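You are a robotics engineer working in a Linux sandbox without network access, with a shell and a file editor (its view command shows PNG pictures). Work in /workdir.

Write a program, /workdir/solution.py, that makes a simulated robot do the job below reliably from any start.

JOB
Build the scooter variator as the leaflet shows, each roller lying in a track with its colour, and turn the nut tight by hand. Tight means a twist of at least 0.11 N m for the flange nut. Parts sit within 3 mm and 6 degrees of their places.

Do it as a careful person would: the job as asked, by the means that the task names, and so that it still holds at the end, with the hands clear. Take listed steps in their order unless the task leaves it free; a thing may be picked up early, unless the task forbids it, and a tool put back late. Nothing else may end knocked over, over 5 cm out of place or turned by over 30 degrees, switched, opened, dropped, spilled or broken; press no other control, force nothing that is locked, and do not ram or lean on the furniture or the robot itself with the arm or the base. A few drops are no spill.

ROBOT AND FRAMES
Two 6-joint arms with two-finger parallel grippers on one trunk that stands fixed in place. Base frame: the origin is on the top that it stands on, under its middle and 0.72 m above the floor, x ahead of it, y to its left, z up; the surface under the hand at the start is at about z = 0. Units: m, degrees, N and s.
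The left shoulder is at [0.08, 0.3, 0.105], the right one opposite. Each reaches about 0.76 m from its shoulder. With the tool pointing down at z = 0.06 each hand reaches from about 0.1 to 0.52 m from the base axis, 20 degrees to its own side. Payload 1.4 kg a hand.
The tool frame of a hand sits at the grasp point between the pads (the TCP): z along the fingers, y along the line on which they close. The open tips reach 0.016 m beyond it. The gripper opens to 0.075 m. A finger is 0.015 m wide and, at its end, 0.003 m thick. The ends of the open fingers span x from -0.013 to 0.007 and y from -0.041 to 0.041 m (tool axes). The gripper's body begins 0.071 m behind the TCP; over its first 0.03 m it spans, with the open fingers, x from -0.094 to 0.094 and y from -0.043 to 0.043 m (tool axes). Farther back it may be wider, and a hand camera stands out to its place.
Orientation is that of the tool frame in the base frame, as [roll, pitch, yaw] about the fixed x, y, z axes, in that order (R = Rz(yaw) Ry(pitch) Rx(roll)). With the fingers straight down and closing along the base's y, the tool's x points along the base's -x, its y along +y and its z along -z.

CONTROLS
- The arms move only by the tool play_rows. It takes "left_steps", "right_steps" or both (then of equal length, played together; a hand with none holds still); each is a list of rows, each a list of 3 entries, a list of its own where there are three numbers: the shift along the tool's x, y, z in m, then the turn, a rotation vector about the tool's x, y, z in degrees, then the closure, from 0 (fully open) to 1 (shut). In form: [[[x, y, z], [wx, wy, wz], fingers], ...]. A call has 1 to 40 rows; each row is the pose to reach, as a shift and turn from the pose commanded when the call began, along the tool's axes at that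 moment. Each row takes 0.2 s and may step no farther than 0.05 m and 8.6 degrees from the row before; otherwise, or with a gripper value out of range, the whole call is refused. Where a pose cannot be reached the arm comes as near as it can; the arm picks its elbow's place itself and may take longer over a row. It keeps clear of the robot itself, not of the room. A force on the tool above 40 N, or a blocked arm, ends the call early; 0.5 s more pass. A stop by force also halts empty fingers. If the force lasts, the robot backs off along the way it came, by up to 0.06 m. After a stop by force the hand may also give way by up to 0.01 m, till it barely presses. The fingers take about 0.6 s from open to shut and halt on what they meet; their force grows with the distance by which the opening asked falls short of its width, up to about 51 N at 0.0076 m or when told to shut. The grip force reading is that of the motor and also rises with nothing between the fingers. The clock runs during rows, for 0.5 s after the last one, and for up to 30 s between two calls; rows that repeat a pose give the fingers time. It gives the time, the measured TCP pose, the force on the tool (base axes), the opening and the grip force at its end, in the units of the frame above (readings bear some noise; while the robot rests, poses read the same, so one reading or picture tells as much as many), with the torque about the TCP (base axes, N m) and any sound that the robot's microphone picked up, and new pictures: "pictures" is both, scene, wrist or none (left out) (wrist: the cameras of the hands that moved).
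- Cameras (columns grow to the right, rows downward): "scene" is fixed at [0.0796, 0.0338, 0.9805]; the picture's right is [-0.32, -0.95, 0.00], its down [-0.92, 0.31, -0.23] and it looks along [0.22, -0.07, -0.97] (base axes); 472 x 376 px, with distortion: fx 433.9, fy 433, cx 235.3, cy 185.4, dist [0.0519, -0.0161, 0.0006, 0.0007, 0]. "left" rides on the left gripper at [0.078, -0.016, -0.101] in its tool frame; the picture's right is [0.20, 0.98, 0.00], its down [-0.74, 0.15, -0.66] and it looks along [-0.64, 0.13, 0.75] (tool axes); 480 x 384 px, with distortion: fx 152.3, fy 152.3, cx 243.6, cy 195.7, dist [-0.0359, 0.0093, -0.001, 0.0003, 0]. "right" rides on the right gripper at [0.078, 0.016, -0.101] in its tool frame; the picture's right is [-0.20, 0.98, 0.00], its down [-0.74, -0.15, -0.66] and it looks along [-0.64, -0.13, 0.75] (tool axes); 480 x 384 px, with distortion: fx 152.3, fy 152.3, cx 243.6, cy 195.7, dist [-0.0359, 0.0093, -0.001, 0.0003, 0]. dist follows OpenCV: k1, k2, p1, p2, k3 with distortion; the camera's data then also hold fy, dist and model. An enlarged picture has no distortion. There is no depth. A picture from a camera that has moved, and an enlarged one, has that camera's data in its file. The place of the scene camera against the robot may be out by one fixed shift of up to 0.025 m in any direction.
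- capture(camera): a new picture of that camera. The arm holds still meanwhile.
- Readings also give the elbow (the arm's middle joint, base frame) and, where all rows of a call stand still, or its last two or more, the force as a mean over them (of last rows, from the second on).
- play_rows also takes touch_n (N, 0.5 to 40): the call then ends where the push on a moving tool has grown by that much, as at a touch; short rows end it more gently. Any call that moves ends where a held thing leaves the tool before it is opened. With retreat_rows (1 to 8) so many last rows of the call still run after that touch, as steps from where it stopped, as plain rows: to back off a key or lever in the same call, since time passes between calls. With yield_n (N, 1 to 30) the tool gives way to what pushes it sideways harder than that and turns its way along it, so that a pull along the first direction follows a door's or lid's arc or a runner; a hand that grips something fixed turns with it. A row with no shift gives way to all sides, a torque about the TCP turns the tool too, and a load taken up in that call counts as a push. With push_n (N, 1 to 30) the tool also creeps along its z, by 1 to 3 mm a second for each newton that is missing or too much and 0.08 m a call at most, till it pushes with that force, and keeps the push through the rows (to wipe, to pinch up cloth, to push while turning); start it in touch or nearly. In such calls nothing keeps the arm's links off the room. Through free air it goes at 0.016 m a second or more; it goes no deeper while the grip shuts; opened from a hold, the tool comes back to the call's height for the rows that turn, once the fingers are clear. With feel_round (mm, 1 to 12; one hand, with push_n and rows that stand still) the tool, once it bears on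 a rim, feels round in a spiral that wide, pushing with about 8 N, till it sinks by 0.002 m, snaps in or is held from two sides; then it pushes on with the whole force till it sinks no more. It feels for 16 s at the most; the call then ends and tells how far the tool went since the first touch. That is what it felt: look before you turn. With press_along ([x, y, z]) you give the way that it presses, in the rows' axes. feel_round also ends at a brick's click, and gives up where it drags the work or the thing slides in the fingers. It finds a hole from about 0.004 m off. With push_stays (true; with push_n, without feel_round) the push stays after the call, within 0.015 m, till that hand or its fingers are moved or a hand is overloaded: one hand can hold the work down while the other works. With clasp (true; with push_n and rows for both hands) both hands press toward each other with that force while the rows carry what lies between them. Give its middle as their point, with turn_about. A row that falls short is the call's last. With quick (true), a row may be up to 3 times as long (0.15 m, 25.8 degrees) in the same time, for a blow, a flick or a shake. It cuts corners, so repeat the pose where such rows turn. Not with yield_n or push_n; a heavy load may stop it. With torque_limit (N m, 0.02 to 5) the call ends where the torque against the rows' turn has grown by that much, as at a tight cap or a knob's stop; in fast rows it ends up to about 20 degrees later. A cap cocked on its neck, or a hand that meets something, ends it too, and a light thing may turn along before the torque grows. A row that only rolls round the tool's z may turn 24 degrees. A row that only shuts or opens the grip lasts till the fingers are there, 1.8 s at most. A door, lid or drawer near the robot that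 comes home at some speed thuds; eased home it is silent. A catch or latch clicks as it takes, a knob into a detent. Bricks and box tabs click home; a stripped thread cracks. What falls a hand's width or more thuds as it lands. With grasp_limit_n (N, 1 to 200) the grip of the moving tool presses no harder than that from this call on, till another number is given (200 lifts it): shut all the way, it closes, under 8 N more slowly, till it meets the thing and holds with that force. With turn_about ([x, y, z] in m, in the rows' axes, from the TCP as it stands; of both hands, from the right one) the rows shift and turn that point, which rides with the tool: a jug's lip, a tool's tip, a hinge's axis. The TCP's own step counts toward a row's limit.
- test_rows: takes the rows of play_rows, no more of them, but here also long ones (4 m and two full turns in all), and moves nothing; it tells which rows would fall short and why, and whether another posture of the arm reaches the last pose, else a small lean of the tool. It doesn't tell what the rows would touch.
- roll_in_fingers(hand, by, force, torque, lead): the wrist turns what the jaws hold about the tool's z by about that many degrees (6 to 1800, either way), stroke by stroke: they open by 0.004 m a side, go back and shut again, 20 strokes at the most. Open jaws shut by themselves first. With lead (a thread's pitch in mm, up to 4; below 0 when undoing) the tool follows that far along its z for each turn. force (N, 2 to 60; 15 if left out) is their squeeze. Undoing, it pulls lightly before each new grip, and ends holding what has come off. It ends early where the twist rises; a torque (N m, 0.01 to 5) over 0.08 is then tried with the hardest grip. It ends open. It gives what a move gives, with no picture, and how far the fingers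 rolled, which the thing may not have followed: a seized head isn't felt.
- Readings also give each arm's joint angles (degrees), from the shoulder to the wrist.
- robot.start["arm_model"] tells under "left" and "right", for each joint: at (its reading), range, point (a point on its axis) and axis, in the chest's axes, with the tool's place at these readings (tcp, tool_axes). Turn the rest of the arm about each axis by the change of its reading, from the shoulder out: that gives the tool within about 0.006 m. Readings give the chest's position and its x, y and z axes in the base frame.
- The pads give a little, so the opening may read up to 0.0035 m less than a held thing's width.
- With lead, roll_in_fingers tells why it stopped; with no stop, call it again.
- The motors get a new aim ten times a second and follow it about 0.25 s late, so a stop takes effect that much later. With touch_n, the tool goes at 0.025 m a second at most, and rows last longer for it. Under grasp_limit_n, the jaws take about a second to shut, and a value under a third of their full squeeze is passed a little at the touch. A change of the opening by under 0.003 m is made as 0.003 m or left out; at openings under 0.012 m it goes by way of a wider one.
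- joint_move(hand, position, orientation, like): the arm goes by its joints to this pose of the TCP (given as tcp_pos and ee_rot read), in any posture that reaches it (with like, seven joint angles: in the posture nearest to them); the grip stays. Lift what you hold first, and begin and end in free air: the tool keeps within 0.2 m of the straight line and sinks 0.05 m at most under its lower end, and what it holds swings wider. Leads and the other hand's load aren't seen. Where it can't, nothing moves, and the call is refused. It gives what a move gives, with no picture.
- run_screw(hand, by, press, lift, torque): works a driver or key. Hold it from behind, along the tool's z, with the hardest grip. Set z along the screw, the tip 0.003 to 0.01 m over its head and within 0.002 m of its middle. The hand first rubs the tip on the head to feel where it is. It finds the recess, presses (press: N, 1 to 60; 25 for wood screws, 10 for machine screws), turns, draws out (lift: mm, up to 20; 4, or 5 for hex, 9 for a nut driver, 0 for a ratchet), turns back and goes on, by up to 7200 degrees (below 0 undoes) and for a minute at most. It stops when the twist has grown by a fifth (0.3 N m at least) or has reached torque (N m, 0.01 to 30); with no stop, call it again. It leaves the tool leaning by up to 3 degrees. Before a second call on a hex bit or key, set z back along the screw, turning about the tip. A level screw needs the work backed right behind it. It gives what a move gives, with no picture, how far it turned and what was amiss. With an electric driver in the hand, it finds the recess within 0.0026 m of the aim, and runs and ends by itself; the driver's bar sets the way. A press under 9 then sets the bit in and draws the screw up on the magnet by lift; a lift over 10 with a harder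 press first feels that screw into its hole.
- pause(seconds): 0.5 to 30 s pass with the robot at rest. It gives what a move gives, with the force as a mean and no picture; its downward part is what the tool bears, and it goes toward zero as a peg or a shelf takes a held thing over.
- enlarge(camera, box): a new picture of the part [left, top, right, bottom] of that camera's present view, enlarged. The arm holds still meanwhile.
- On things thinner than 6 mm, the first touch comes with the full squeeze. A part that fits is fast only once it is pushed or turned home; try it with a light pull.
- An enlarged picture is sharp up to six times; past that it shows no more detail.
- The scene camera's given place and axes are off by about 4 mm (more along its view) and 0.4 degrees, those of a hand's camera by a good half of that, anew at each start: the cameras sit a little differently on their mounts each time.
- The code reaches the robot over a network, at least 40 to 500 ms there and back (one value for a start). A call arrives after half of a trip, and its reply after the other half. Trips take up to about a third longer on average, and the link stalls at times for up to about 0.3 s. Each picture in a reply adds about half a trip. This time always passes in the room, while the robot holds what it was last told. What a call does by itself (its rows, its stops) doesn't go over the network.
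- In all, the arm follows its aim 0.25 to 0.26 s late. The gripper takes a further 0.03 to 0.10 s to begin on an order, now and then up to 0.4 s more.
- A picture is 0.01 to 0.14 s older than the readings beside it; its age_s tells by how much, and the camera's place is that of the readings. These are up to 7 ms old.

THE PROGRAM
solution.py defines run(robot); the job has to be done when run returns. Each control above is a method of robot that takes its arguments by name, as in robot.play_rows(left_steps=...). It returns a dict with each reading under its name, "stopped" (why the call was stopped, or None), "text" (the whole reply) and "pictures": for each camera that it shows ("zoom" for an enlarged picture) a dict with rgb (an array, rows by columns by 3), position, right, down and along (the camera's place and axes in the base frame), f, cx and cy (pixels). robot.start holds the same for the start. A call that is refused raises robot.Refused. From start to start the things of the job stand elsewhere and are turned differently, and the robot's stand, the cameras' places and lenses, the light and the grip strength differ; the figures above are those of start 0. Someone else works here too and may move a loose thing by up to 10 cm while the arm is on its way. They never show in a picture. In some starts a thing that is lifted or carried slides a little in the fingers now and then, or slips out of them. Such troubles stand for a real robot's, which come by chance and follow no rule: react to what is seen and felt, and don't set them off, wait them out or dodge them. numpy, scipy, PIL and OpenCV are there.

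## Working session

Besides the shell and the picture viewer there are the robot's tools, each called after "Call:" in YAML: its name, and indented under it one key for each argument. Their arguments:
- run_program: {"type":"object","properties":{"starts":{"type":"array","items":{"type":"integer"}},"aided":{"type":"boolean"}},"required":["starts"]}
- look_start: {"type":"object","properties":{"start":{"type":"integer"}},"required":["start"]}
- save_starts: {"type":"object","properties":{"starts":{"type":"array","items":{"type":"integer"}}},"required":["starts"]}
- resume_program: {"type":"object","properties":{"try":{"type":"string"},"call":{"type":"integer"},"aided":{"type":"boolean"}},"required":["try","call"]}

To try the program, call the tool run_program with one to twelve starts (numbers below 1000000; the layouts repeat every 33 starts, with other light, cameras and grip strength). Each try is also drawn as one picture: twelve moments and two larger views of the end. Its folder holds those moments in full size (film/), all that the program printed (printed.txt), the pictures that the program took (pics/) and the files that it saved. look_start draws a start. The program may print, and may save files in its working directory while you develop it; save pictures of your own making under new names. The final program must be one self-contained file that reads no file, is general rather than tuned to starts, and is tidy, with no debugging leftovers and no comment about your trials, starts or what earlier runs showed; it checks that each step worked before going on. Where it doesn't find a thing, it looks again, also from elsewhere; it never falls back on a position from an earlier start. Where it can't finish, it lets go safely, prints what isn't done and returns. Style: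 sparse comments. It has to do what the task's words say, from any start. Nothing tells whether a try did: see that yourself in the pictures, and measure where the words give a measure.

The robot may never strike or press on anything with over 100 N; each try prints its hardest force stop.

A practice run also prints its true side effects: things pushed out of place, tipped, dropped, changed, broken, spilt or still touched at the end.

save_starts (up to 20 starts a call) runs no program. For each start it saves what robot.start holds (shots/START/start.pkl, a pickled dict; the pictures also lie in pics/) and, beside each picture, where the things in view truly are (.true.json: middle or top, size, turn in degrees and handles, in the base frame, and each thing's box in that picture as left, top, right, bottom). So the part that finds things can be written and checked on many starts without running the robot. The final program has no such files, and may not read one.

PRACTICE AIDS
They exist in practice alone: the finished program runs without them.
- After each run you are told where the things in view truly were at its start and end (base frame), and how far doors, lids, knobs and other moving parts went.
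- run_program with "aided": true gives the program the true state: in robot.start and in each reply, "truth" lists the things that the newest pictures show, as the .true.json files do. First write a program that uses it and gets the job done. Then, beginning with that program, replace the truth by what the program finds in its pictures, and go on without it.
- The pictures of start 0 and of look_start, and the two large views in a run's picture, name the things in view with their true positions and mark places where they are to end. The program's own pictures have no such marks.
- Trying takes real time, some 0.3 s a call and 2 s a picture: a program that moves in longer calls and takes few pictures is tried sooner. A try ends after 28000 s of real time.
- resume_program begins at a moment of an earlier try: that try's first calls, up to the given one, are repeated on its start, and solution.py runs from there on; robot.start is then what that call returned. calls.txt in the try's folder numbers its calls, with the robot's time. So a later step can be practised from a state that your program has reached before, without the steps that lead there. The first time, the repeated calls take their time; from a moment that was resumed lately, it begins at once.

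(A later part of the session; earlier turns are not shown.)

```bash
cd /workdir && cmp solution.py old/solution_clean_061.py && sed -n 900,1300p solution.py
```

```text
            if reply["stopped"] or refused:
                self.aim = self.q
                self.anchor()
            if self.load and self.opening < self.width - 5 * MM:
                kind, self.load = self.load.kind, None
                raise Setback(f"the {kind.name} slipped")
            if refused:
                raise Setback(f"the {self.name} arm can't get there")
            if reply["stopped"] and "torque_limit" not in options:
                raise Setback(f"the {self.name} arm was {reply['stopped']}")
        return reply

    def follow(self, waypoints):
        """Passes through the waypoints without cutting their corners."""
        return self.play([q for q in waypoints for _ in range(2)][:-1], pace=0.04 if self.load is None else 0.025)

    def glide(self, *tools):
        """Goes to poses near by in straight lines."""
        linkage = self.linkage()
        path = [linkage.tool(self.aim)]
        for tool in tools:
            step = between(path[-1], tool)
            n = 1 + int(max(norm(step[:3]) / 0.012, norm(step[3:]) / (6 * DEG)))
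            path += [path[-1] @ motion(step * k / n) for k in range(1, n + 1)]
        q = linkage.joints(np.array(path[1:]))
        if leeway(q).min() < -3:
            raise Setback(f"the {self.name} arm can't get there")
        self.play(q)

    def nudge(self, step):
        self.glide(shift(*step) @ self.linkage().tool(self.aim))

    def miss(self, tool, point):
        """How far a point of the tool's frame, and the aim for it, are from where that pose has it."""
        return [apply(tool, point) - apply(self.linkage().tool(q), point) for q in (self.q, self.aim)]

    def settle(self, tool, point, tolerance):
        """Works against the joints' friction until the point is in place."""
        for _ in range(16):
            miss, aimed = self.miss(tool, point)
            if norm(miss[:2]) < tolerance and abs(miss[2]) < 1.5 * MM:
                break
            if norm(miss - aimed) > 0.022:
                raise Setback(f"something holds the {self.name} hand up")
            self.nudge(miss * [0.7, 0.7, 0.5])

    def lower(self, tool, point, step=2.5 * MM, lag=11 * MM):
        """Comes down to a pose, holding its course, or till something bears the tool. Gives how far short it ends."""
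        for _ in range(120):
            miss, aimed = self.miss(tool, point)
            if miss[2] > -0.4 * MM or aimed[2] - miss[2] > lag:
                break
            side = np.clip(0.7 * miss - aimed, -6 * MM, 6 * MM) + aimed
            self.nudge([*side[:2], np.clip(0.7 * miss[2], -step, -0.8 * MM)])
        return -miss[2]

    def press(self, tool, point, lag):
        """Goes down a guide, giving way sideways, till it is there or lags that much. Gives how far short it ends."""
        for _ in range(60):
            miss, aimed = self.miss(tool, point)
            trail = aimed[2] - miss[2]
            if miss[2] > -0.4 * MM or trail > lag:
                break
            down = np.clip(0.7 * miss[2], -5 * MM, -1.5 * MM)
            self.nudge([*(aimed - 0.7 * miss)[:2], down])
        return -miss[2]

    def grip(self, opening, **options):
        self.closure = float(np.clip(1 - opening / OPEN, 0, 1))
        return self.play([self.aim], **options)

    def measure_fingers(self):
        """Learns where the camera sits against the fingers."""
        def model(state):
            return inverse(self.linkage(state).mount)

        for opening in 0.024, OPEN:
            self.grip(opening)
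            picture, shape = self.zoom(apply(self.tool(), -0.006 * Z), 0.022 + opening / 2.6), finger_shape(opening)
            T, covariance = self.calibration.expect(model)
            carry = adjoint(inverse(T))
            noise = spread([0.1, 0.1, 0.3 if opening == OPEN else 2], 0.05)
            start = search(picture, shape, [T], 0.007)[0][1]
            fit = Fit([picture], shape, start, T, covariance + carry @ noise @ carry.T, reach=8)
            if fit.share > 0.5:
                self.calibration.learn(model, fit, noise)
        return fit.share > 0.5


# ---------------------------------------------------------------- keeping clear

# Rows of balls that cover an arm: the frame, the two ends and the radius, in mm.
ARM_BALLS = [(1, (0, 0, 160), (0, 0, 264), 49), (2, (0, 0, 40), (245, 0, 60), 43), (3, (74, 0, -10), (74, 0, 65), 41)]
TUCKED = [(-8, 22, 62), (-15, 10, 75), (-30, 30, 70)]
LEAFLET_LEAN = 26.4


def lean(tools):
    """Degrees by which each tool pose is off the vertical."""
    return np.arccos(np.clip(-tools[..., 2, 2], -1, 1)) / DEG


def finger_points(opening):
    points = []
    for side in -1, 1:
        levels = finger_corners(side, opening)
        for lower, upper, n in zip(levels, levels[1:], (3, 4, 4)):
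            for front_in, front_out, back_out, back_in in np.linspace(lower, upper, n, endpoint=False):
                count = int(min(6, (front_in[0] - back_in[0]) / 5)) + 1
                points += [*np.linspace(front_in, back_in, count), *np.linspace(front_out, back_out, count)]
        points += list(levels[-1])
    return np.array(points) * MM


def balls(frames, rows):
    centres, radii = [], []
    for frame, a, b, radius in rows:
        row = np.linspace(a, b, 2 + int(norm(np.subtract(a, b)) / radius)) * MM
        centres.append(apply(frames[frame], row))
        radii.append(np.full(len(row), radius * MM))
    return np.concatenate(centres, -2), np.concatenate(radii)


def hand_balls(arm, frames, opening, load):
    """Centres and radii of balls over the hand, its fingers and the part that they hold."""
    wide = max(19, opening / MM / 2)
    rows = [(6, (x, -wide, -82), (x, wide, -82), 26) for x in (-70, -42, -14)]
    rows += [(5, (0, 0, 0), (56, 0, 0), 36), (6, (84, -16 * arm.outward, -117), (12, 0, -122), 17)]
    centres, radii = balls(frames, rows)
    fingers = finger_points(opening)
    held = apply(load.pose, load.kind.shape.points[::4]) if load else np.zeros((0, 3))
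    centres = np.concatenate([centres, apply(frames[6], np.vstack([fingers, held]))], -2)
    return centres, np.r_[radii, 0.05 * (TIP[2] - fingers[:, 2]), np.zeros(len(held))]


def least_gaps(solids, frames, centres, radii):
    """The least distance between the solids and the arm, given the balls over its hand."""
    links, sizes = balls(frames, ARM_BALLS)
    gaps, hand = np.full(len(centres), np.inf), apply(frames[6], [[-0.02, 0, -0.07]])[:, 0]
    for solid in solids:
        gaps = np.minimum(gaps, (solid.distance(links) - sizes).min(1))
        near = solid.distance(hand) < 0.18
        if near.any():
            gaps[near] = np.minimum(gaps[near], (solid.distance(centres[near]) - radii).min(1))
    return gaps


class Room:
    """What is known to stand on the table, and the robot itself, as large as its controller takes it."""

    def __init__(self, arms):
        self.arms, self.loose, self.built = arms, [], []
        self.fixture, self.leaflet, self.strips, self.failures = None, None, [], []
        self.stand = [upright(0, 50, 50), upright(0, 100, 30), Solid(shift(z=0.1) @ turn(Y, -22), 0, 900, 21)]
        for arm in arms:
            self.stand += [Solid(arm.base @ shift(-0.009), -105, -36, 21, half=(24, 87)), Solid(arm.base, -105, 25, 35)]

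    def robot(self, but=None, parked=False):
        solids = list(self.stand)
        for arm in self.arms:
            if arm is not but:
                frames = chain(arm.base, arm.rest if parked else arm.q)
                forearm = frames[2] @ shift(z=0.045) @ turn(Y, 90)
                solids += [Solid(frames[1], -30, 320, 52), Solid(forearm, -50, 290, 55),
                           Solid(frames[6], -240, 20, 70, half=(45, 0))]
        return solids

    def things(self, skip=None, loose=True):
        solids = self.strips + [s for part in self.loose if part is not skip for s in part.solids()] if loose else []
        if self.leaflet is not None:
            solids += [Solid(self.leaflet @ turn(Y, LEAFLET_LEAN) @ shift(0.05), -5, 302, half=(54, 216))]
        if self.fixture is not None:
            inside = fixture_solids() + [s for part in self.built if part is not skip for s in part.solids()]
            solids += [s.moved(self.fixture) for s in inside]
        return solids

    def gaps(self, arm, q, opening, load=None, skip=None, parked=False):
        """For each row of joint angles, how far the arm is from the things and how far from the robot itself."""
        frames = arm.linkage().frames(q)
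        centres, radii = hand_balls(arm, frames, opening, load)
        things = np.minimum((centres[..., 2] - radii).min(1), least_gaps(self.things(skip), frames, centres, radii))
        frames = chain(arm.base, q)
        centres, radii = hand_balls(arm, frames, opening, load)
        out, axis = centres - frames[1][:, None, :3, 3], frames[1][:, None, :3, 2]
        upper_arm = (norm(out - (out * axis).sum(-1, keepdims=True).clip(0, 0.264) * axis) - radii).min(1) - 0.043
        return np.array([things, np.minimum(upper_arm, least_gaps(self.robot(arm, parked), frames, centres, radii))])

    def raised(self, arm, q, height):
        """The posture with the tool that much higher, leaning outward as far as it has to."""
        linkage = arm.linkage()
        tool = linkage.tool(q)
        across = turn(Z, q[0])[:3, 1]
        tools = pose(at=tool[:3, 3] + height * Z) @ turn(across, -np.arange(0, 61, 3)) @ pose(tool[:3, :3])
        options = linkage.joints(tools)
        free = leeway(options) > min(2, leeway(q) - 0.5)
        return options[free.argmax()] if free.any() else q

    def spare(self, arm, waypoints):
        """By how much the arm keeps clearer on a route than it should; near the ends less is asked."""
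        q = np.vstack([np.linspace(a, b, 2 + int((np.abs(b - a) * [1, 1, 1, 0.6, 0.6, 0.3]).max()))
                       for a, b in zip([arm.q] + waypoints, waypoints)])
        gaps = self.gaps(arm, q, max(arm.opening, OPEN * (1 - arm.closure)), arm.load).min(0)
        tips = apply(arm.linkage().tool(q), TIP[None])[:, 0]
        to_ends, end_gaps = tips[:, None] - tips[[0, -1]], gaps[[0, -1]]
        wanted = (np.minimum(0.7 * end_gaps, end_gaps.min()) + 0.25 * norm(to_ends)).min(1).clip(None, 0.016)
        hanging = max(0, apply(arm.load.pose, arm.load.kind.shape.points)[:, 2].max() - TIP[2]) if arm.load else 0
        lowest = tips[:, 2] - hanging
        high = (lowest[[0, -1]] + norm(to_ends[..., :2])).min(1).clip(None, 0.045)
        return min((gaps - wanted).min(), (lowest - high + 0.003).min())

    def route(self, arm, goal):
        """Waypoints from where the arm is to the goal, as low as they can safely be."""
        lifts = [(self.raised(arm, arm.q, h), self.raised(arm, goal, h)) for h in (0.02, 0.04, 0.06, 0.085, 0.11, 0.15)]
        routes = [[goal]] + [[a, b, goal] for a, _ in lifts for _, b in lifts]
        for a, b in lifts + [(arm.q, goal)]:
            for posture in TUCKED:
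                tuck = [np.r_[q[0], posture, 0, q[5]] for q in (a, b)]
                routes += [[a, (tuck[0] + tuck[1]) / 2, b, goal], [a, *tuck, b, goal]]
        best = -1, None
        for waypoints in sorted(routes, key=lambda w: self.length(arm, w)):
            spare = self.spare(arm, waypoints)
            if spare >= 0:
                return waypoints
            best = max(best, (spare, waypoints), key=lambda b: b[0])
        if best[0] < -0.008:
            raise Setback(f"the {arm.name} arm finds no clear way")
        return best[1]

    @staticmethod
    def length(arm, waypoints):
        q = np.array([arm.q] + waypoints)
        return norm(np.diff(chain(pose(), q)[-1][:, :3, 3], axis=0)).sum() + 0.0005 * np.abs(np.diff(q, axis=0)).sum()

    def costs(self, arm, tools, opening, rise, back=0.0, skip=None):
        """How awkward each tool pose is to reach from rise above and back along the fingers; infinite if impossible."""
        rounded = tools.reshape(-1, 16).round(4) + 0.0
        _, first, again = np.unique(rounded, axis=0, return_index=True, return_inverse=True)
        unique = flat(tools)[first]
        approach = np.array([unique, shift(z=rise / 2) @ unique, shift(z=rise) @ unique @ shift(z=-back)])
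        q = arm.linkage().joints(approach)
        room = leeway(q).min(0)
        costs, free = np.full(len(unique), np.inf), (room > 0.6) & (lean(unique) < 55)
        if free.any():
            things, own = np.min([self.gaps(arm, level[free], opening, skip=skip, parked=True) for level in q], 0) / MM
            crowding = 4 / room[free] + 2 / (things.clip(-0.3) + 0.5) + (12 - own).clip(0) ** 2 / 24
            costs[free] = np.where((things > -0.3) & (own > -5), crowding, np.inf)
        for T in self.failures:
            likeness = (unique[:, :3, :3] * T[:3, :3]).sum((1, 2)) * (norm(unique[:, :2, 3] - T[:2, 3]) < 0.035)
            costs += 1.5 * (likeness > 2.85) + 3 * (likeness > 2.985)
        return costs[again.ravel()].reshape(tools.shape[:-2]) + lean(tools) / 25


# ---------------------------------------------------------------- finding things

CELL = 0.002
CHART_HEIGHT = 0.008
GRID = np.insert(np.mgrid[-0.16:0.8:CELL, -0.86:0.8:CELL].transpose(1, 2, 0), 2, CHART_HEIGHT, -1)


def tint(rgb):
    logs = np.log(rgb + 6)
    return np.stack([logs[..., 0] - logs[..., 1], logs[..., 2] - logs[..., 1]], -1)


def redness(rgb):
    return np.clip((tint(rgb)[..., 0] - 0.55) / 0.3, 0, 1)


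def greenness(rgb):
    return np.clip((-tint(rgb).max(-1) - 0.22) / 0.2, 0, 1)


def brassiness(rgb):
    return np.clip((-tint(rgb)[..., 1] - 0.25) / 0.2, 0, 1) * (1 - greenness(rgb)) * (1 - redness(rgb))


def shows_colour(picture, kind, T):
    """Whether a roller at T has its colour; any other part passes."""
    rgb = picture.colours(apply(T, 0.85 * kind.shape.points))
    return kind not in ROLLERS or (redness if kind is RED else greenness)(rgb).mean() > 0.25


def blurred(image, sigma):
    return cv2.GaussianBlur(image.astype(np.float32), (0, 0), sigma / CELL)


class Chart:
    """A picture laid flat on the table, with how unlike the table each cell is."""

    def __init__(self, picture, camera):
        self.eye = camera[:3, 3]
        seen, steep = apply(inverse(camera), GRID), unit(self.eye - GRID)[..., 2] > 0.3
        self.valid = picture.inside(picture.project(seen)) & (seen[..., 2] > 0.03) & steep
        self.rgb = picture.colours(seen)
        tints, level = tint(self.rgb), np.log(self.rgb.mean(-1) + 6)
        middle = self.valid & (GRID[..., 0] > 0) & (GRID[..., 0] < 0.5) & (np.abs(GRID[..., 1]) < 0.6)
        coloured = tints[middle & (norm(tints) > 0.15)]
        counts = cv2.blur(np.histogram2d(*coloured.T, 60, [(-1.5, 1.5)] * 2)[0], (3, 3))
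        usual = np.array(np.unravel_index(counts.argmax(), counts.shape)) / 20 - 1.475
        odd = np.clip((norm(tints - usual) / max(norm(usual), 0.3) - 0.35) / 0.35, 0, 1)
        table = self.valid * (1 - odd)
        darker = blurred(level * table, 0.02) / (blurred(table, 0.02) + 1e-6) - level
        self.odd = np.maximum(odd, np.clip((darker - 0.25) / 0.3, 0, 1))

    def spots(self, image, size, least):
        """Places where a blob of about that radius stands out, the clearest first."""
        near, far = (blurred(image * self.valid, k * size) / (blurred(self.valid, k * size) + 1e-6) for k in (0.6, 1.6))
        response = (near - far) * self.valid
        peaks = (response > least) & (response >= cv2.dilate(response, np.ones((2 * int(size / CELL) + 1,) * 2)))
        return GRID[peaks][np.argsort(-response[peaks])]

    def table_around(self, spot, radius):
        """The share of a circle round the spot that shows bare table."""
        return 1 - np.nan_to_num(self.at(self.odd, spot + polygon(radius, 16, 0)), nan=0.5).mean()

    def at(self, image, points):
        """Values where the camera sees these points; NaN where it doesn't."""
        points = self.eye + (points - self.eye) * (CHART_HEIGHT - self.eye[2]) / (points[..., 2:] - self.eye[2])
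        cells = np.round((points - GRID[0, 0]) / CELL).astype(int)
        i, j = (cells[..., k].clip(0, GRID.shape[k] - 1) for k in (0, 1))
        return np.where(self.valid[i, j], image[i, j], np.nan)


class Survey:
    """Finds the fixture, the leaflet and the loose parts, and keeps the calibration up to date."""

    def __init__(self, robot):
        self.calibration = Calibration()
        self.arms = [Arm(robot, side, self.calibration) for side in ("left", "right")]
        self.scene = SceneCamera(robot, self.calibration)
        self.slot = self.calibration.enrol(np.array([0.05, 0.05, 0.3]))
        self.room, self.first_fixture, self.charts, self.wide = Room(self.arms), None, [], []
        self.dots, self.bare, self.absent = np.zeros(len(TRACKS)), np.zeros(GRID.shape[:2], bool), []
        self.active, self.goal, self.scene_placed = self.arms[0], pose(), False

    def fixture(self, state=None):
        x, y, yaw = (self.calibration.state if state is None else state)[self.slot]
        return self.first_fixture @ shift(x, y) @ turn(Z, yaw / DEG)

    def hidden(self, eye, points):
        """Which points lie behind something that is known, but for loose parts."""
        start = eye.camera()[:3, 3]
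        rays = points[:, None] + np.linspace(0, 1, 150)[:, None] ** 2 * (start - points[:, None])
        solids = self.room.robot(eye) + self.room.things(loose=False)
        return np.min([s.distance(rays).min(1) for s in solids], 0) < 0.002

    def learn_fixture(self, eye, fit):
        self.calibration.learn(lambda state: inverse(eye.camera(state)) @ self.fixture(state), fit, eye.NOISE)
        self.room.fixture = self.fixture()

    def built_blockers(self, seen, but=None):
        return [(part.kind.shape, seen @ part.pose, 0.7 * MM) for part in self.room.built if part.kind is not but]

    def find_fixture(self, eye):
        chart = Chart(eye.capture(), eye.camera())
        spots = chart.spots(chart.odd, 0.07, 0.2)
        spots = np.array([eye.onto(spot, 0.025) for spot in spots if 0.1 < spot[0] < 0.6]).reshape(-1, 3)
        for spot in spots[~self.hidden(eye, spots)][:4]:
            picture = eye.zoom(spot, 0.13)
            fit = eye.locate(picture, FIXTURE, [shift(*spot[:2]) @ spins(5)], 0.04, tries=6)
            if fit and fit.share > 0.5 and fit.count > 300:
                self.first_fixture = fit.place
                self.learn_fixture(eye, fit)
                return True
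        return False

    def find_leaflet(self):
        """Sets the leaflet's lower edge and sides where paper meets table in all charts."""
        def rim(inset):
            up = turn(Y, LEAFLET_LEAN)[:3, 2]
            front = [y * Y + inset * (up if inset > 0 else X) for y in np.linspace(-0.2, 0.2, 14)]
            sides = [side * (0.21 - inset) * Y + s * up for side in (-1, 1) for s in np.linspace(0.01, 0.2, 7)]
            return np.array(front + sides)

        def scores(places, inset):
            T = pose(at=places * [1, 1, 0]) @ turn(Z, places[:, 2])
            paper, table = apply(T, rim(inset)), apply(T, rim(-inset))
            return sum(np.nansum(chart.at(chart.odd, paper) - chart.at(chart.odd, table), 1) for chart in self.charts)

        best = np.array([0.52, 0, 0])
        coarse, fine = [(0.18, 0.012), (0.6, 0.012), (30, 3)], [(0.016, 0.002), (0.03, 0.003), (4, 1)]
        for inset, spans in (0.014, coarse), (0.005, fine):
            places = best + np.stack(np.meshgrid(*[np.arange(-a, a + b / 2, b) for a, b in spans]), -1).reshape(-1, 3)
            total = scores(places, inset)
            best = places[total > total.max() - 0.5]
            best = best[norm((best - best[0]) * [1, 1, 0]) < 0.03].mean(0)
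        if total.max() > 10:
            self.room.leaflet = shift(*best[:2]) @ turn(Z, best[2])

    def missing(self):
        known = [part.kind for part in self.room.loose + self.room.built]
        return [kind for kind, count in STOCK.items() if known.count(kind) < count]

    @staticmethod
    def lying_at(eye, spot, kind, levels, tipped=True):
        """A part's poses in each of its lies, on tops of these heights, on the line of sight through a spot."""
        return [shift(*eye.onto(spot, level + apply(lie[0], kind.middle)[2])[:2], level) @ lie
                for level in levels for lie in kind.lies[:None if tipped else 1]]

    def identify(self, eye, picture, spot, kinds, levels, tipped=True):
        """The part that shows best at a spot, or None."""
```

```bash
cd /workdir && sed -n 1300,1660p solution.py
```

```text
        """The part that shows best at a spot, or None."""
        best = 0, None
        for kind in kinds:
            lies = self.lying_at(eye, spot, kind, levels, tipped)
            fit = eye.locate(picture, kind.shape, lies, 0.008 + kind.radius / 2)
            if fit and fit.merit > best[0]:
                strict = 0.1 * (kind.tilt(fit.place) > 45)
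                contrast = picture.contrast(kind.shape, fit.pose) + max(0, fit.share - 0.8)
                if fit.share > 0.56 + strict and contrast > (0.6 if kind is SLEEVE else 0.74) + strict:
                    best = fit.merit, Part(kind, fit.place)
        return best[1]

    def book(self, part):
        """Notes a part that was missing, unless a closer look has found none there."""
        rivals = self.room.loose + [other for other in self.absent if other.kind is part.kind]
        if part.kind in self.missing() and all(norm(part.middle() - other.middle()) > 0.011 for other in rivals):
            self.room.loose.append(part)
            if part.kind in ROLLERS and abs(part.heights().min() - GROOVE) < 1 * MM:
                self.room.strips.append(Solid(part.pose, -19, -6.5, half=(22, 30)))

    def forget(self, part):
        """Strikes a part and what lies close to it off the books, to be looked for anew."""
        self.absent.append(part)
        self.room.loose = [other for other in self.room.loose if norm(other.middle() - part.middle()) > 0.08]
        self.room.strips = [strip for strip in self.room.strips if strip.distance(part.middle()) > 0.06]

    def find_parts(self, eye, chart, tipped):
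        for image, size, kinds in [(redness(chart.rgb), 0.01, [RED]), (greenness(chart.rgb), 0.01, [GREEN]),
                                   (brassiness(chart.rgb), 0.045, [PLATE]),
                                   (chart.odd, 0.01, [SLEEVE, PIECE, SPACER, NUT])]:
            spots, misses = chart.spots(image, size, 0.255), 0
            distances = np.min([norm((spots - arm.base[:3, 3])[:, :2]) for arm in self.arms], 0)
            spots = spots[(distances < 0.62) & (spots[:, 0] > -0.04)]
            for spot in spots[~self.hidden(eye, spots)]:
                wanted = [kind for kind in kinds if kind in self.missing()]
                if not wanted or misses >= 6:
                    break
                known = [s for part in self.room.loose for s in part.solids()] + self.room.strips * (len(kinds) > 1)
                ray = np.array([eye.onto(spot, z) for z in np.arange(0.002, 0.04, 0.004)])
                if any(s.distance(ray).min() < 0.004 for s in known) or chart.table_around(spot, size + 0.035) < 0.3:
                    continue
                clear = chart.table_around(spot, 1.8 * size) > 0.4
                level = GROOVE if kinds[0] in ROLLERS and not clear else 0
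                picture = eye.zoom(spot, kinds[0].radius + 0.022)
                part = self.identify(eye, picture, spot, wanted, [level], tipped and (clear or level))
                misses += part is None
                if part:
                    self.book(part)

    def travel(self, arm, q):
        for other in self.arms:
            if other is not arm:
                self.park(other)
        self.active, self.goal = arm, arm.linkage().tool(q)
        arm.follow(self.room.route(arm, q))

    def reached(self, arm, q):
        """Travels if it can, and tells whether it did."""
        with suppress(Setback):
            self.travel(arm, q)
            return True
        return False

    def park(self, arm):
        if np.abs(arm.aim - arm.rest).max() > 1:
            arm.follow(self.room.route(arm, arm.rest))
            arm.anchor()

    def overview(self):
        for arm in self.arms:
            self.park(arm)
        return self.scene

    def lookouts(self):
        """Brings the hand cameras to one place after another from which they overlook the table."""
        for swings in (-45, 0, -85, 55), (-20, -65, 25):
            for arm in self.arms[::-1]:
                for swing in swings:
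                    if self.reached(arm, np.r_[swing * arm.outward, LOOKOUT, 0, 0]):
                        yield arm

    def sight_fixture(self, eye, picture):
        """The fixture's pose as this picture shows it, or None."""
        T, covariance = self.calibration.expect(lambda state: inverse(eye.camera(state)) @ self.fixture(state))
        carry = adjoint(inverse(T))
        covariance = 4 * (covariance + carry @ eye.NOISE @ carry.T)
        blockers, reach = eye.blockers(), 1.5 * np.sqrt(np.trace(covariance[:3, :3]))
        for _, start, _ in search(picture, FIXTURE, [T], reach, blockers + self.built_blockers(T)):
            fit = Fit([picture], FIXTURE, start, T, covariance, blockers + self.built_blockers(start), reach=7)
            if fit.share > 0.5 and fit.count > 40:
                self.learn_fixture(eye, fit)
                if not self.room.built:
                    rgb = picture.colours(apply(fit.pose @ turn(Z, TRACKS), [[44 * MM, 0, 51 * MM]])[:, 0])
                    self.dots += redness(rgb) - greenness(rgb)
                return eye.camera() @ fit.pose
        return None

    def viewpoints(self, arm, target, distances, down):
        """Postures on the near side from which the camera has the target that far down its picture."""
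        linkage = arm.linkage()
        turns = spins(20)[:, None, None] @ DOWN @ turn(Y, [-30, -15, 0, 15])[:, None] @ turn(X, [-20, 0, 20])
        sight = apply(linkage.mount, unit(np.array([0, down, 1])) * np.array(distances)[:, None])
        q = linkage.joints((shift(*target) @ turns.reshape(-1, 1, 4, 4) @ pose(at=-sight)).reshape(-1, 4, 4))
        q = q[leeway(q) > 6]
        tools = linkage.tool(q)
        q = q[(tools[:, 0, 3] < target[0] + 0.02) & (tools[:, 2, 3] > 0.09)]
        return q[self.room.gaps(arm, q, OPEN, parked=True).min(0) > 0.035] if len(q) else q

    def calibrate(self, arm):
        """Looks at the fixture from postures that differ as much as they can."""
        middle = apply(self.fixture(), 0.03 * Z)
        swing = np.clip(heading(middle - arm.base[:3, 3]), -85, 85)
        taken, seen = [np.r_[swing, LOOKOUT, 0, 0]], 0
        for _ in range(7):
            if self.reached(arm, taken[-1]):
                seen += self.sight_fixture(arm, arm.zoom(middle, 0.13 if len(taken) == 1 else 0.1)) is not None
                if len(taken) == 1:
                    self.wide.append((arm.capture(), arm, arm.q))
            q = self.viewpoints(arm, middle, [0.17, 0.22, 0.3, 0.38], 0.3)
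            if not len(q):
                break
            taken.append(q[norm((q[:, None] - taken) * [1, 1, 1, 1, 1, 0.5]).min(1).argmax()])
        return seen

    def begin(self):
        for arm in self.arms:
            arm.anchor()
            arm.follow([self.room.raised(arm, arm.q, 0.02), np.r_[arm.q[0], LOOKOUT, 0, 0]])
            for swing in 0, -25, 25, -50:
                arm.follow([np.r_[swing * arm.outward, LOOKOUT, 0, 0]])
                if arm.measure_fingers():
                    break
            else:
                raise Trouble(f"the {arm.name} camera doesn't show its fingers")
        self.scene_placed = self.find_fixture(self.overview())
        if not (self.scene_placed or any(self.find_fixture(eye) for eye in self.lookouts())):
            raise Trouble("the fixture was not found")
        if not sum(self.calibrate(arm) for arm in self.arms):
            raise Trouble("the hand cameras don't see the fixture")
        self.charts = [Chart(picture, arm.linkage().tool(q) @ arm.linkage().mount) for picture, arm, q in self.wide]
        self.find_leaflet()
        self.scene_placed = self.scene_placed or any(self.place_scene() for _ in self.lookouts())
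        self.look_over(tipped=False)
        self.look_further(tipped=False)

    def place_scene(self):
        """Learns where the scene camera is, unless the fixture is hidden from it."""
        middle = apply(self.fixture(), 0.03 * Z)
        if self.hidden(self.scene, middle[None])[0]:
            return False
        return self.sight_fixture(self.scene, self.scene.zoom(middle, 0.13)) is not None

    def look_over(self, tipped=True):
        if self.scene_placed:
            self.look_round(self.overview(), tipped)

    def look_round(self, eye, tipped=True):
        """Forgets the parts whose places show bare table, and looks for all that are missing."""
        chart = Chart(eye.capture(), eye.camera())
        bare = chart.valid & (chart.odd < 0.3)
        if eye is self.scene:
            self.bare = np.where(chart.valid, bare, self.bare)
            self.room.loose = [part for part in self.room.loose if chart.table_around(part.middle(), 0.008) < 0.9]
        else:
            self.bare |= bare
        if self.room.leaflet is None:
            self.charts.append(chart)
            self.find_leaflet()
        self.find_parts(eye, chart, tipped)

    def look_further(self, tipped=True):
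        eyes = self.lookouts()
        while self.missing() and (eye := next(eyes, None)):
            self.look_round(eye, tipped)


# ---------------------------------------------------------------- handling

LIFT, BACK = 0.012, 0.025
PLAY = 0.011
PINCH = shift(*TIP - 0.004 * Z)


class Way:
    """Which arm takes which part and how; with a stop, the part is put down there and not fitted."""

    def __init__(self, cost, arm, part, width, hold, stop=None):
        self.cost, self.arm, self.part, self.width, self.hold, self.stop = cost, arm, part, width, hold, stop


def hover(tool):
    return shift(z=LIFT) @ tool @ shift(z=-BACK)


def cheapest(ways):
    return min(ways, key=lambda way: way.cost)


class Handler(Survey):
    """Takes parts up, keeps track of how they sit in the fingers and lets them go."""

    def in_fixture(self, part):
        return norm((part.middle() - self.fixture()[:3, 3])[:2]) < 0.06

    def table_costs(self, arm, tools, width, part):
        openings = [width + PLAY] + [width] * int(self.in_fixture(part))
        return np.max([self.room.costs(arm, tools, opening, LIFT, BACK, part) for opening in openings], 0)

    def sight_part(self, arm, part):
        """Looks at a loose part from close by and corrects its pose. Tells whether it lies as was thought."""
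        kind, spot = part.kind, part.middle()
        picture, reach = arm.zoom(spot, kind.radius + 0.02), 0.008 + kind.radius / 2
        near = shift(*spot) @ turn(Z, [0] if kind.axis[2] else [-8, 0, 8]) @ shift(*-spot) @ part.pose
        lies = self.lying_at(arm, spot, kind, [0, GROOVE] if kind in ROLLERS else [0])
        fits = []
        for groups, free, credit in ([near], False, 1), (lies, False, 0.85), ([near] + lies, True, 0.7):
            if not free or all(fit.share < 0.72 for _, fit in fits):
                fit = arm.locate(picture, kind.shape, groups, reach, free=free)
                # The sleeve mirrors the table, so that its sides may not show.
                least = 0.4 if kind is SLEEVE and credit == 1 else 0.55
                if fit and fit.share > least and shows_colour(picture, kind, fit.pose):
                    fits.append((credit * fit.merit, fit))
        if not fits:
            self.room.loose.remove(part)
            self.absent.append(part)
            raise Setback(f"the {kind.name} is not where it was")
        fit = max(fits, key=lambda f: f[0])[1]
        step, part.pose = between(part.pose, fit.place), fit.place
        self.room.strips = [strip for strip in self.room.strips if strip.distance(part.middle()) > 0]
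        return norm(step[3:]) < 25 * DEG

    def pick(self, way):
        """Lifts the part; gives False if it turns out to call for another grasp."""
        arm, part, hold, kind = way.arm, way.part, way.hold, way.part.kind
        arm.grip(way.width + PLAY)
        self.travel(arm, arm.linkage().joints(hover(part.pose @ hold)))
        for _ in range(2):
            if not self.sight_part(arm, part):
                return False
            tool = part.pose @ hold
            if np.isinf(self.table_costs(arm, tool[None], way.width, part)[0]):
                return False
            above = shift(z=part.heights().max() + 0.005 - apply(tool, TIP)[2]) @ tool
            arm.glide(above)
        arm.settle(above, TIP, 1 * MM)
        short = arm.lower(tool, TIP, 4 * MM)
        if short > 3 * MM:
            raise Setback(f"the fingers don't get down to the {kind.name}")
        if short < -1.5 * MM:
            arm.settle(tool, TIP, 1.5 * MM)
        arm.width = way.width
        arm.grip(way.width - 0.009)
        arm.play([arm.aim] * 2)
        if abs(arm.opening - way.width + 0.001) > 0.003:
            raise Setback(f"the fingers missed the {kind.name}")
        self.room.loose.remove(part)
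        arm.grasped = inverse(hold @ motion(between(tool, arm.tool()) * [1, 0, 1, 0, 1, 0]))
        arm.load, arm.depth_bias = Part(kind, arm.grasped), None
        self.sight_load(arm)
        on_shaft = norm((part.middle() - self.fixture()[:3, 3])[:2]) < 0.008
        tool = shift(z=on_shaft * max(0, SHAFT_TOP - part.heights().min())) @ tool
        arm.glide(shift(z=LIFT) @ tool, hover(tool))
        self.sight_load(arm)
        return True

    def fit_load(self, arm, covariance):
        """The fit of the held part in a new picture; None where the fixture hides too much of it."""
        kind, tool = arm.load.kind, inverse(arm.linkage().mount)
        picture = arm.zoom(apply(arm.tool() @ arm.load.pose, kind.middle), kind.radius + 0.008)
        blockers, expected = arm.blockers()[:1], tool @ arm.load.pose
        whole = len(picture.outline(kind.shape, expected, blockers)[0])
        blockers.append((FIXTURE, inverse(arm.camera()) @ self.fixture(), 1 * MM))
        if len(picture.outline(kind.shape, expected, blockers)[0]) < 0.7 * whole:
            return None
        starts = tool @ PINCH @ turn(Y, np.arange(-24, 25, 6)) @ inverse(PINCH) @ arm.load.pose
        starts = [expected] + [T for _, T, _ in search(picture, kind.shape, starts, 0.008, blockers)[:2]]
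        fits = [Fit([picture], kind.shape, T, expected, covariance, blockers, 8) for T in starts]
        fit = max(fits, key=lambda f: f.merit + 5 * (f is fits[0]))
        if fit.share < 0.45:
            raise Setback(f"the {kind.name} can't be made out in the fingers")
        return fit

    def sight_load(self, arm):
        """Measures how the part sits in the fingers, and whether it has slid since it was first seen there."""
        kind, mount = arm.load.kind, arm.linkage().mount
        carry = adjoint(inverse(arm.grasped) @ PINCH)
        spin = spread(0, [0, 0, 4 * (kind in (SLEEVE, PLATE, SPACER))])
        tight = carry @ spread([1, 0.2, 0.8], [0.3, 1.5, 0.3]) @ carry.T + spin
        slack = carry @ spread([4, 0.2, 4], [0.3, 12, 0.3]) @ carry.T + spin
        fit = self.fit_load(arm, slack)
        if fit is None:
            return
        prior = inverse(mount) @ arm.grasped
        sight = unit(apply(prior, kind.middle))
        if arm.depth_bias is None:
            held = fit.fused(prior, tight, kind.radius)
            if fit.share > 0.7:
                arm.grasped = mount @ held
                arm.depth_bias = np.clip(apply(fit.pose - held, kind.middle) @ sight, -2.5 * MM, 2.5 * MM)
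        else:
            fit.pose = shift(*-arm.depth_bias * sight) @ fit.pose
            held = fit.fused(prior, slack, kind.radius)
            if norm(np.cross(apply(held - prior, kind.shape.points), sight)).mean() > 1 * MM:
                arm.grasped = mount @ held
            else:
                held = fit.fused(prior, tight, kind.radius)
        arm.load.pose = mount @ held

    def release(self, arm, rise):
        tool = arm.tool()
        arm.glide(tool)
        arm.load = None
        arm.grip(arm.width + 0.005)
        arm.glide(shift(z=rise) @ tool)

    def free_spots(self, part):
        """Places of bare table, well clear of everything, the nearest to the part's way first."""
        size = 2 * int((part.kind.radius + 0.012) / CELL) + 1
        wide = cv2.erode(self.bare.astype(np.uint8), cv2.getStructuringElement(cv2.MORPH_ELLIPSE, (size, size)))
        spots = GRID[::15, ::15][wide[::15, ::15] > 0]
        solids = self.room.robot(parked=True) + self.room.things(skip=part)
        gaps = np.min([solid.distance(spots) for solid in solids], 0)
        spots = spots[(gaps > part.kind.radius + 0.025) & (spots[:, 0] > 0.1)] * [1, 1, 0]
        way = norm(spots - part.middle()) + 1.2 * norm(spots - self.fixture()[:3, 3])
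        return spots[np.argsort(way)][:60:3]

    def stops(self, arm, part, width, holds, costs):
        """Ways to put a part down as nearly upright as one of these grasps allows."""
        kind, spots = part.kind, self.free_spots(part)
        turned = DOWN @ turn(Y, PITCHES)[:, None] @ inverse(holds)
        costs = costs + kind.tilt(turned) / 4
        ways = []
        for i, j in enumerate(costs.argmin(1)):
            if len(spots) and costs[i, j] < costs.min() + 5:
                places = flat(pose(at=spots)[:, None] @ spins(30) @ kind.standing(turned[i, j]))
                totals = costs[i, j] + self.table_costs(arm, places @ holds[j], width, part)
                totals += 3 * norm(places[:, :3, 3] - part.middle())
                ways += [Way(cost, arm, part, width, holds[j], place) for cost, place in zip(totals, places)]
        return [way for way in ways if np.isfinite(way.cost)]

    def set_down(self, arm, place):
        kind, tool = arm.load.kind, place @ inverse(arm.load.pose)
        self.travel(arm, arm.linkage().joints(hover(tool)))
        with suppress(Setback):
            self.sight_load(arm)
        tool = shift(z=-Part(kind, tool @ arm.load.pose).heights().min()) @ tool
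        arm.glide(shift(z=0.008) @ tool)
        if arm.lower(shift(z=-0.005) @ tool, TIP, lag=9 * MM) > 9 * MM:
            raise Setback(f"the {kind.name} doesn't get down to the table")
        spot = apply(arm.tool() @ arm.load.pose, kind.middle)
        self.release(arm, LIFT + BACK)
        part = self.identify(arm, arm.zoom(spot, kind.radius + 0.025), spot, [kind], [0])
        if part is None:
            raise Setback(f"the {kind.name} did not stay where it was put")
        self.room.loose.append(part)

    def let_go(self, arm):
        """Puts down whatever the hand holds, and opens it."""
        if arm.load:
            part = Part(arm.load.kind, arm.tool() @ arm.load.pose)
            ways = self.stops(arm, part, arm.width, inverse(arm.load.pose)[None], 0)
```

```bash
cd /workdir && sed -n 1660,2010p solution.py
```

```text
            ways = self.stops(arm, part, arm.width, inverse(arm.load.pose)[None], 0)
            if not ways:
                raise Setback(f"there is no place to put the {part.kind.name} down")
            self.set_down(arm, cheapest(ways).stop)
        elif OPEN * (1 - arm.closure) < arm.width:
            arm.grip(max(arm.opening, arm.width) + 0.006)


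# ---------------------------------------------------------------- the job

NUT_HOME = 82 * MM


class Builder(Handler):
    def next_kind(self):
        built = [part.kind for part in self.room.built]
        return next((kind for kind, count in STOCK.items() if built.count(kind) < count), None)

    def vacant(self, kind, seats):
        alike = ROLLERS if kind in ROLLERS else [kind]
        taken = [part.pose[:3, 3] for part in self.room.built if part.kind in alike]
        return flat([seat for seat in seats if all(norm(seat[:3, 3] - place) > 0.012 for place in taken)])

    def seats(self, kind):
        if kind not in ROLLERS:
            return self.vacant(kind, SEATS[kind])
        reddest = TRACK_SEATS[np.argsort(-self.dots)]
        return self.vacant(kind, reddest[:3] if kind is RED else reddest[3:])

    def seat_costs(self, arm, kind, holds):
        """The free seats in all their symmetries, and the cost of each with each grasp."""
        seats = flat(self.seats(kind)[:, None] @ kind.symmetries)
        tools = shift(z=kind.drop) @ self.fixture() @ seats[:, None] @ holds
        costs = self.room.costs(arm, tools, kind.grips[0].width + 0.005, kind.rise)
        if kind in (RED, GREEN, PIECE):
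            sight = apply(inverse(self.fixture()) @ tools, np.linspace(TIP, arm.mount[:3, 3], 30)[:16])
            costs += 1.5 * (upright(0, 95, 6).distance(sight).min(-1) < 0.008)
        return seats, costs

    def direct(self, part, onward):
        """The best way straight to a seat; onward gives each arm's costs at the seat by grasp."""
        grip = part.kind.grips[0]
        tools = part.pose @ grip.holds
        costs = np.array([onward[arm] + self.table_costs(arm, tools, grip.width, part) for arm in self.arms])
        side, hold = np.unravel_index(costs.argmin(), costs.shape)
        return Way(costs.min(), self.arms[side], part, grip.width, grip.holds[hold])

    def relay(self, part, onward):
        """The best way to a stop on the table, where the part lies better for taking it anew."""
        kind, ways, later = part.kind, [], {}
        for arm in self.arms:
            for grip in kind.grips:
                costs = self.table_costs(arm, part.pose @ grip.holds, grip.width, part)
                if np.isfinite(costs).any():
                    ways += self.stops(arm, part, grip.width, grip.holds, costs)
        best = Way(np.inf, None, part, 0, None)
        self.room.loose.remove(part)
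        for way in sorted(ways, key=lambda way: way.cost):
            if way.cost + 1.5 > best.cost:
                break
            if kind.tilt(way.stop) < 45:
                yaw = 15 * round(heading(way.stop[:3, 1]) / 15 - 6) * (not kind.axis[2])
                key = (*apply(way.stop, kind.middle)[:2].round(3), yaw)
                if key not in later:
                    later[key] = self.direct(Part(kind, shift(*key[:2]) @ turn(Z, yaw) @ kind.lies[0][0]), onward).cost
                way.cost += later[key]
            best = cheapest([best, way])
        self.room.loose.append(part)
        return best

    def plan(self, kind):
        parts = [part for part in self.room.loose if part.kind is kind]
        if not parts:
            self.absent = []
            raise Setback(f"no {kind.name} is to be seen")
        parts = list(filter(self.in_fixture, parts)) or parts
        onward = {arm: self.seat_costs(arm, kind, kind.grips[0].holds)[1].min(0) for arm in self.arms}
        way = cheapest(self.direct(part, onward) for part in parts)
        for part in parts:
            if way.cost > 7 and way.stop is None:
                way = cheapest([way, self.relay(part, onward)])
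        if np.isinf(way.cost):
            for part in parts:
                self.forget(part)
            raise Setback(f"the {kind.name} is out of reach")
        return way

    def look_at_fixture(self, arm):
        fixture = self.sight_fixture(arm, arm.zoom(apply(self.fixture(), 0.055 * Z), 0.08))
        if fixture is None:
            raise Setback("the fixture can't be made out")
        return fixture

    def line_up(self, arm, seat, bias):
        """Brings the held part just over its seat, bias off along the view. Gives the tool's pose in the seat."""
        kind = arm.load.kind
        for attempt in range(4):
            self.sight_load(arm)
            goal, held = self.look_at_fixture(arm) @ seat, arm.load.pose
            goal = goal @ turn(kind.axis, between(goal, arm.tool() @ held)[3:] @ kind.axis / DEG)
            tool = shift(*bias * unit((goal - arm.camera())[:3, 3] * [1, 1, 0])) @ goal @ inverse(held)
            foot, above = held[:3, 3], shift(z=kind.mouth + 0.003) @ tool
            miss = arm.miss(above, foot)[0]
            if attempt and norm(miss[:2]) < 0.7 * MM and norm(between(above, arm.tool())[3:]) < 1.5 * DEG:
                break
            arm.glide(above)
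            arm.settle(above, foot, 0.4 * MM)
        if norm(arm.miss(above, foot)[0][:2]) > 1.5 * MM:
            raise Setback(f"the {kind.name} doesn't line up with its seat")
        return tool

    def insert(self, arm):
        """Brings the held part into a seat and gives that seat."""
        kind = arm.load.kind
        seats, costs = self.seat_costs(arm, kind, inverse(arm.load.pose)[None])
        if np.isinf(costs.min()):
            raise Setback(f"the {kind.name} can't reach its seat as it is held")
        seat = seats[costs.argmin()]
        over = shift(z=kind.drop + kind.rise)
        self.travel(arm, arm.linkage().joints(over @ self.fixture() @ seat @ inverse(arm.load.pose)))
        for bias, lag in (0, 18), (0, 24), (1.2, 30), (-1.2, 30), (2.4, 30), (-2.4, 30):
            tool = self.line_up(arm, seat, bias * MM)
            foot = arm.load.pose[:3, 3]
            short = arm.lower(shift(z=max(kind.drop, kind.mouth - 0.006)) @ tool, foot)
            if short < 4 * MM:
                short = arm.press(shift(z=kind.drop or -0.003) @ tool, foot, lag * MM)
                if short < (2 if kind.drop else 5.5) * MM:
                    return min(self.seats(kind), key=lambda plain: norm((plain - seat)[:3, 3]))
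            arm.glide(over @ tool)
        raise Setback(f"the {kind.name} doesn't go into its seat")

    def sight_seated(self, arm, kind, seat):
        """The fixture's pose as the camera shows it, and the pose in it of the part at its seat or over it."""
        fixture = self.look_at_fixture(arm)
        seen = inverse(arm.camera()) @ fixture
        blockers = arm.blockers() + [(FIXTURE, seen, 0.3 * MM)] + self.built_blockers(seen, but=NUT)
        picture = arm.zoom(apply(fixture @ seat, kind.middle * (0.8 if kind is NUT else 2)), kind.radius + 0.012)
        if kind in ROLLERS:
            starts, doubt = seat @ pose(at=[(x * MM, 0, 0) for x in (-2, 0, 2)]), spread([2, 0.7, 0.5], 3)
        else:
            heights = pose(at=np.arange(-9 if kind is NUT else -3, 16, 1.5)[:, None] * MM * Z)
            starts = flat(heights[:, None] @ seat @ (kind.lies[0] if kind in (PLATE, NUT) else pose()))
            doubt = spread([0.4, 0.4, 2.5], [2, 2, 6])
        found = search(picture, kind.shape, seen @ starts, 0.001, blockers)[:3]
        fits = [Fit([picture], kind.shape, T, T, doubt, blockers) for _, _, T in found]
        fit = max(fits, key=lambda f: f.merit, default=None)
        if not (fit and fit.share > 0.55 and shows_colour(picture, kind, fit.pose)):
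            raise Setback(f"the {kind.name} doesn't show in its seat")
        return fixture, inverse(seen) @ fit.pose

    def overlook(self, count):
        """Gives the active hand's camera, then brings one after another to a new view of the fixture."""
        middle = apply(self.fixture(), 0.055 * Z)
        taken = [self.active.camera()[:3, 3]]
        if norm((apply(self.active.tool(), TIP) - middle)[:2]) < 0.06:
            yield self.active
        for _ in range(count):
            views = [(eye, q) for eye in self.arms for q in self.viewpoints(eye, middle, [0.2, 0.24], -0.45)]
            if not views:
                return
            places = np.array([(eye.linkage().tool(q) @ eye.mount)[:3, 3] for eye, q in views])
            novelty = norm(places[:, None] - taken).min(1).clip(0, 0.15)
            best = (novelty - np.abs(norm((places - middle)[:, :2]) - 0.1)).argmax()
            taken.append(places[best])
            if self.reached(*views[best]):
                yield self.active

    def read_dots(self):
        eyes = self.overlook(6)
        while not (self.dots > 1).sum() == (self.dots < -1).sum() == 3:
            eye = next(eyes, None)
            if eye is None:
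                raise Trouble("the colours of the tracks can't be told")
            self.sight_fixture(eye, eye.zoom(apply(self.fixture(), 0.055 * Z), 0.08))

    def inspect(self, kind, seats):
        """Notes a part that shows at one of these seats: as built if some view has it home, else as loose."""
        astray = []
        for eye in self.overlook(3):
            for seat in seats:
                with suppress(Setback):
                    fixture, T = self.sight_seated(eye, kind, seat)
                    off = T[:3, 3] - seat[:3, 3]
                    own = norm(self.seats(kind)[:, :3, 3] - seat[:3, 3]).min() < 1 * MM
                    down = off[2] < (4 if kind is NUT else 2.2) * MM
                    if own and down and norm(off[:2]) < 4 * MM and kind.tilt(T) < 6:
                        self.room.built.append(Part(kind, seat))
                        return True
                    astray.append(Part(kind, fixture @ T))
        self.room.loose += astray[:1]
        return bool(astray)

    def rummage(self, kind):
        """Notes a part that has fallen onto the work or the base plate, if several views agree on how it lies."""
        views = []
        for eye in self.overlook(4):
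            with suppress(Setback):
                fixture = self.look_at_fixture(eye)
                picture = eye.zoom(apply(fixture, 0.04 * Z), 0.1)
                views.append(View(picture, inverse(eye.camera()) @ fixture, eye.blockers()))
        if len(views) < 2:
            return
        top = PLATE_TOP if any(part.kind is PLATE for part in self.room.built) else RIB_TOP
        spots, steps, found = lattice(2, 0.034), lattice(8, 0.002), []
        spots[:, 2] = np.where(norm(spots) < 0.06, top, BASE_TOP)
        solids = self.room.things(loose=False)
        for T in flat(pose(at=spots)[:, None] @ np.concatenate(kind.lies)):
            scores = sum(view.support(kind.shape, T, steps) for view in views)
            T = shift(*steps[scores.argmax()]) @ T
            points = apply(self.fixture() @ T, kind.shape.points)
            if min(solid.distance(points).min() for solid in solids) > -0.004:
                found.append((scores.max(), T))
        blockers = [(FIXTURE, pose(), -1 * MM)] + self.built_blockers(pose())
        found.sort(key=lambda f: -f[0])
        fits = [Fit(views, kind.shape, T, T, spread(3, 10), blockers) for _, T in found[:12]]
        fit = max(fits, key=lambda fit: fit.merit)
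        if fit.share > 0.47:
            self.room.loose.append(Part(kind, self.fixture() @ fit.pose))

    def install(self, kind):
        """Takes a part one step on: to its seat, or to where it can be taken better."""
        way = self.plan(kind)
        if not self.pick(way):
            return
        if way.stop is not None:
            return self.set_down(way.arm, way.stop)
        seat = self.insert(way.arm)
        self.release(way.arm, min(kind.rise, 0.03))
        if not self.inspect(kind, [seat]):
            raise Setback(f"the {kind.name} doesn't show in its seat")

    def choose_stroke(self, height, yaw):
        """The arm, its grasp with the nut at yaw 0, and the yaws at which a stroke begins and ends."""
        options, holds = [], NUT.grips[0].holds[::6]
        for sweep in 120, 60:
            yaws = yaw + np.arange(0, 360, 60)[:, None] - np.arange(-5, sweep + 6, (sweep + 10) / 4)
            tools = self.fixture() @ shift(z=height) @ turn(Z, yaws)[:, :, None] @ holds
            for arm in self.arms:
                costs = self.room.costs(arm, tools, 0.03, 0.015, skip=self.room.built[-1]) + lean(tools) / 25
                costs = costs.max(1) + 120 / sweep
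                i, j = np.unravel_index(costs.argmin(), costs.shape)
                options.append((costs.min(), arm, holds[j], yaw + 60 * i, yaw + 60 * i - sweep))
        best = min(options, key=lambda option: option[0])
        if np.isinf(best[0]):
            raise Trouble("no arm has room to turn the nut")
        return best[1:]

    def sight_nut(self, arm):
        fixture, T = self.sight_seated(arm, NUT, SEATS[NUT][0])
        return fixture, T[2, 3], heading(T[:3, 0])

    def tighten(self):
        fixture, height, yaw = self.sight_nut(self.active)
        arm, hold, begin, end = self.choose_stroke(height, yaw)

        def postures(yaws, lift=0.0):
            return arm.linkage().joints(fixture @ shift(z=height + lift) @ turn(Z, yaws) @ hold)

        arm.grip(0.03)
        self.travel(arm, postures(begin, 0.015))
        at, snug = begin, False
        for _ in range(60):
            fixture, height, yaw = self.sight_nut(arm)
            if snug and height < NUT_HOME:
                return arm.glide(shift(z=0.015) @ arm.tool())
            yaw = begin + wrap(yaw - begin, 60)
            if leeway(postures(yaw)) < 0:
                yaw -= 60
            arm.play(postures(np.linspace(at, yaw, 9)[1:], 1 * MM))
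            arm.settle(arm.linkage().tool(postures(yaw)), TIP, 0.8 * MM)
            arm.grip(0.006)
            reply = arm.play(postures(np.linspace(yaw, end, 31)[1:], -3 * MM), torque_limit=0.25)
            at = yaw + wrap(heading((inverse(fixture) @ arm.tool() @ inverse(hold))[:3, 0]) - yaw + 60) - 60
            if reply["stopped"]:
                for extra in np.arange(2, 25, 1.5):
                    arm.play([postures(at - extra)] * 2)
                    snug = arm.twist > 0.35
                    if snug:
                        break
            arm.glide(shift(z=1 * MM) @ arm.tool())
            arm.grip(0.03)
        raise Trouble("the nut doesn't get tight")

    def recover(self):
        """Empties the hands and finds out anew where everything is."""
        self.room.failures.append(self.goal)
        for arm in self.arms:
            self.let_go(arm)
        if self.next_kind() is None:
            self.room.built.pop()
        kind = self.next_kind()
        self.room.loose = [part for part in self.room.loose if not self.in_fixture(part)]
        self.look_over()
        if kind in self.missing():
            self.inspect(kind, self.vacant(kind, TRACK_SEATS if kind in ROLLERS else SEATS[kind]))
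        if self.next_kind() in self.missing():
            self.rummage(self.next_kind())
        if self.next_kind() in self.missing():
            self.look_further()

    def build(self):
        unsure, setbacks = False, 0
        for _ in range(120):
            try:
                if unsure:
                    self.recover()
                unsure, kind = False, self.next_kind()
                if kind is None:
                    return self.tighten()
                self.install(kind)
            except Setback as setback:
                print("Setback:", setback)
                unsure, setbacks = True, setbacks + 1
                if setbacks > 25:
                    raise
        raise Trouble("the parts keep lying wrong")

    def undone(self):
        built = [part.kind for part in self.room.built]
        left = {kind.name: count - built.count(kind) for kind, count in STOCK.items()}
        return [f"fit {count} x {name}" for name, count in left.items() if count] + ["tighten the nut"]

    def withdraw(self):
        """Leaves the hands empty and clear of the work."""
        for step in self.let_go, self.let_go, self.let_go, self.park:
            for arm in self.arms:
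                try:
                    step(arm)
                except (Trouble, arm.robot.Refused) as trouble:
                    print("Setback:", trouble)
                    self.room.failures.append(self.goal)


def run(robot):
    builder = Builder(robot)
    try:
        builder.begin()
        builder.read_dots()
        builder.build()
        print("The variator is built and its nut is tight.")
    except (Trouble, robot.Refused) as trouble:
        print(f"Stopped: {trouble}. Not done:", ", ".join(builder.undone()))
    finally:
        builder.withdraw()
```

```bash
cd /workdir && ls runs/061_start555 runs/061_start555/film; for s in 555 556 557 558; do echo == $s; ls runs/061_start$s/pics | wc -l; tail -5 runs/061_start$s/calls.txt | cut -c1-300; done; cat dev/pics.py
```

```text
runs/061_start555:
calls.txt
film
film.png
pics
printed.txt
solution.py

runs/061_start555/film:
00_0s.png
01_43s.png
02_101s.png
03_137s.png
04_219s.png
05_313s.png
06_473s.png
07_659s.png
08_811s.png
09_946s.png
10_1171s.png
11_1331s.png
== 555
454
862 1319.9 s enlarge
863 1320.9 s enlarge
864 1323.3 s play_rows
865 1330.0 s play_rows
866 1331.0 s joint_move
== 556
470
917 1112.4 s enlarge
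918 1113.0 s enlarge
919 1115.0 s play_rows
920 1119.3 s play_rows
921 1120.1 s joint_move
== 557
492
928 1230.9 s enlarge
929 1231.5 s enlarge
930 1233.7 s play_rows
931 1239.4 s play_rows
932 1240.3 s joint_move
== 558
462
912 1383.7 s enlarge
913 1384.8 s enlarge
914 1387.2 s play_rows
915 1392.4 s play_rows
916 1393.4 s joint_move
import sys, cv2, numpy as np, glob
out, cols, w, run = sys.argv[1], int(sys.argv[2]), int(sys.argv[3]), sys.argv[4]
ims = []
for n in sys.argv[5:]:
    for f in sorted(glob.glob(f'/workdir/runs/{run}/pics/{int(n):03d}_*.png')):
        im = cv2.imread(f)
        if 'scene' not in f: im = np.ascontiguousarray(im[::-1, ::-1])
        im = cv2.resize(im, (w, int(w * .8)), interpolation=cv2.INTER_AREA); im = ((im / 255.) ** .75 * 255).astype(np.uint8)
        cv2.putText(im, n, (3, 14), 0, .5, (0, 255, 255), 1); ims.append(im)
while len(ims) % cols: ims.append(0 * ims[0])
cv2.imwrite(out, np.vstack([np.hstack(ims[i:i + cols]) for i in range(0, len(ims), cols)]))
```

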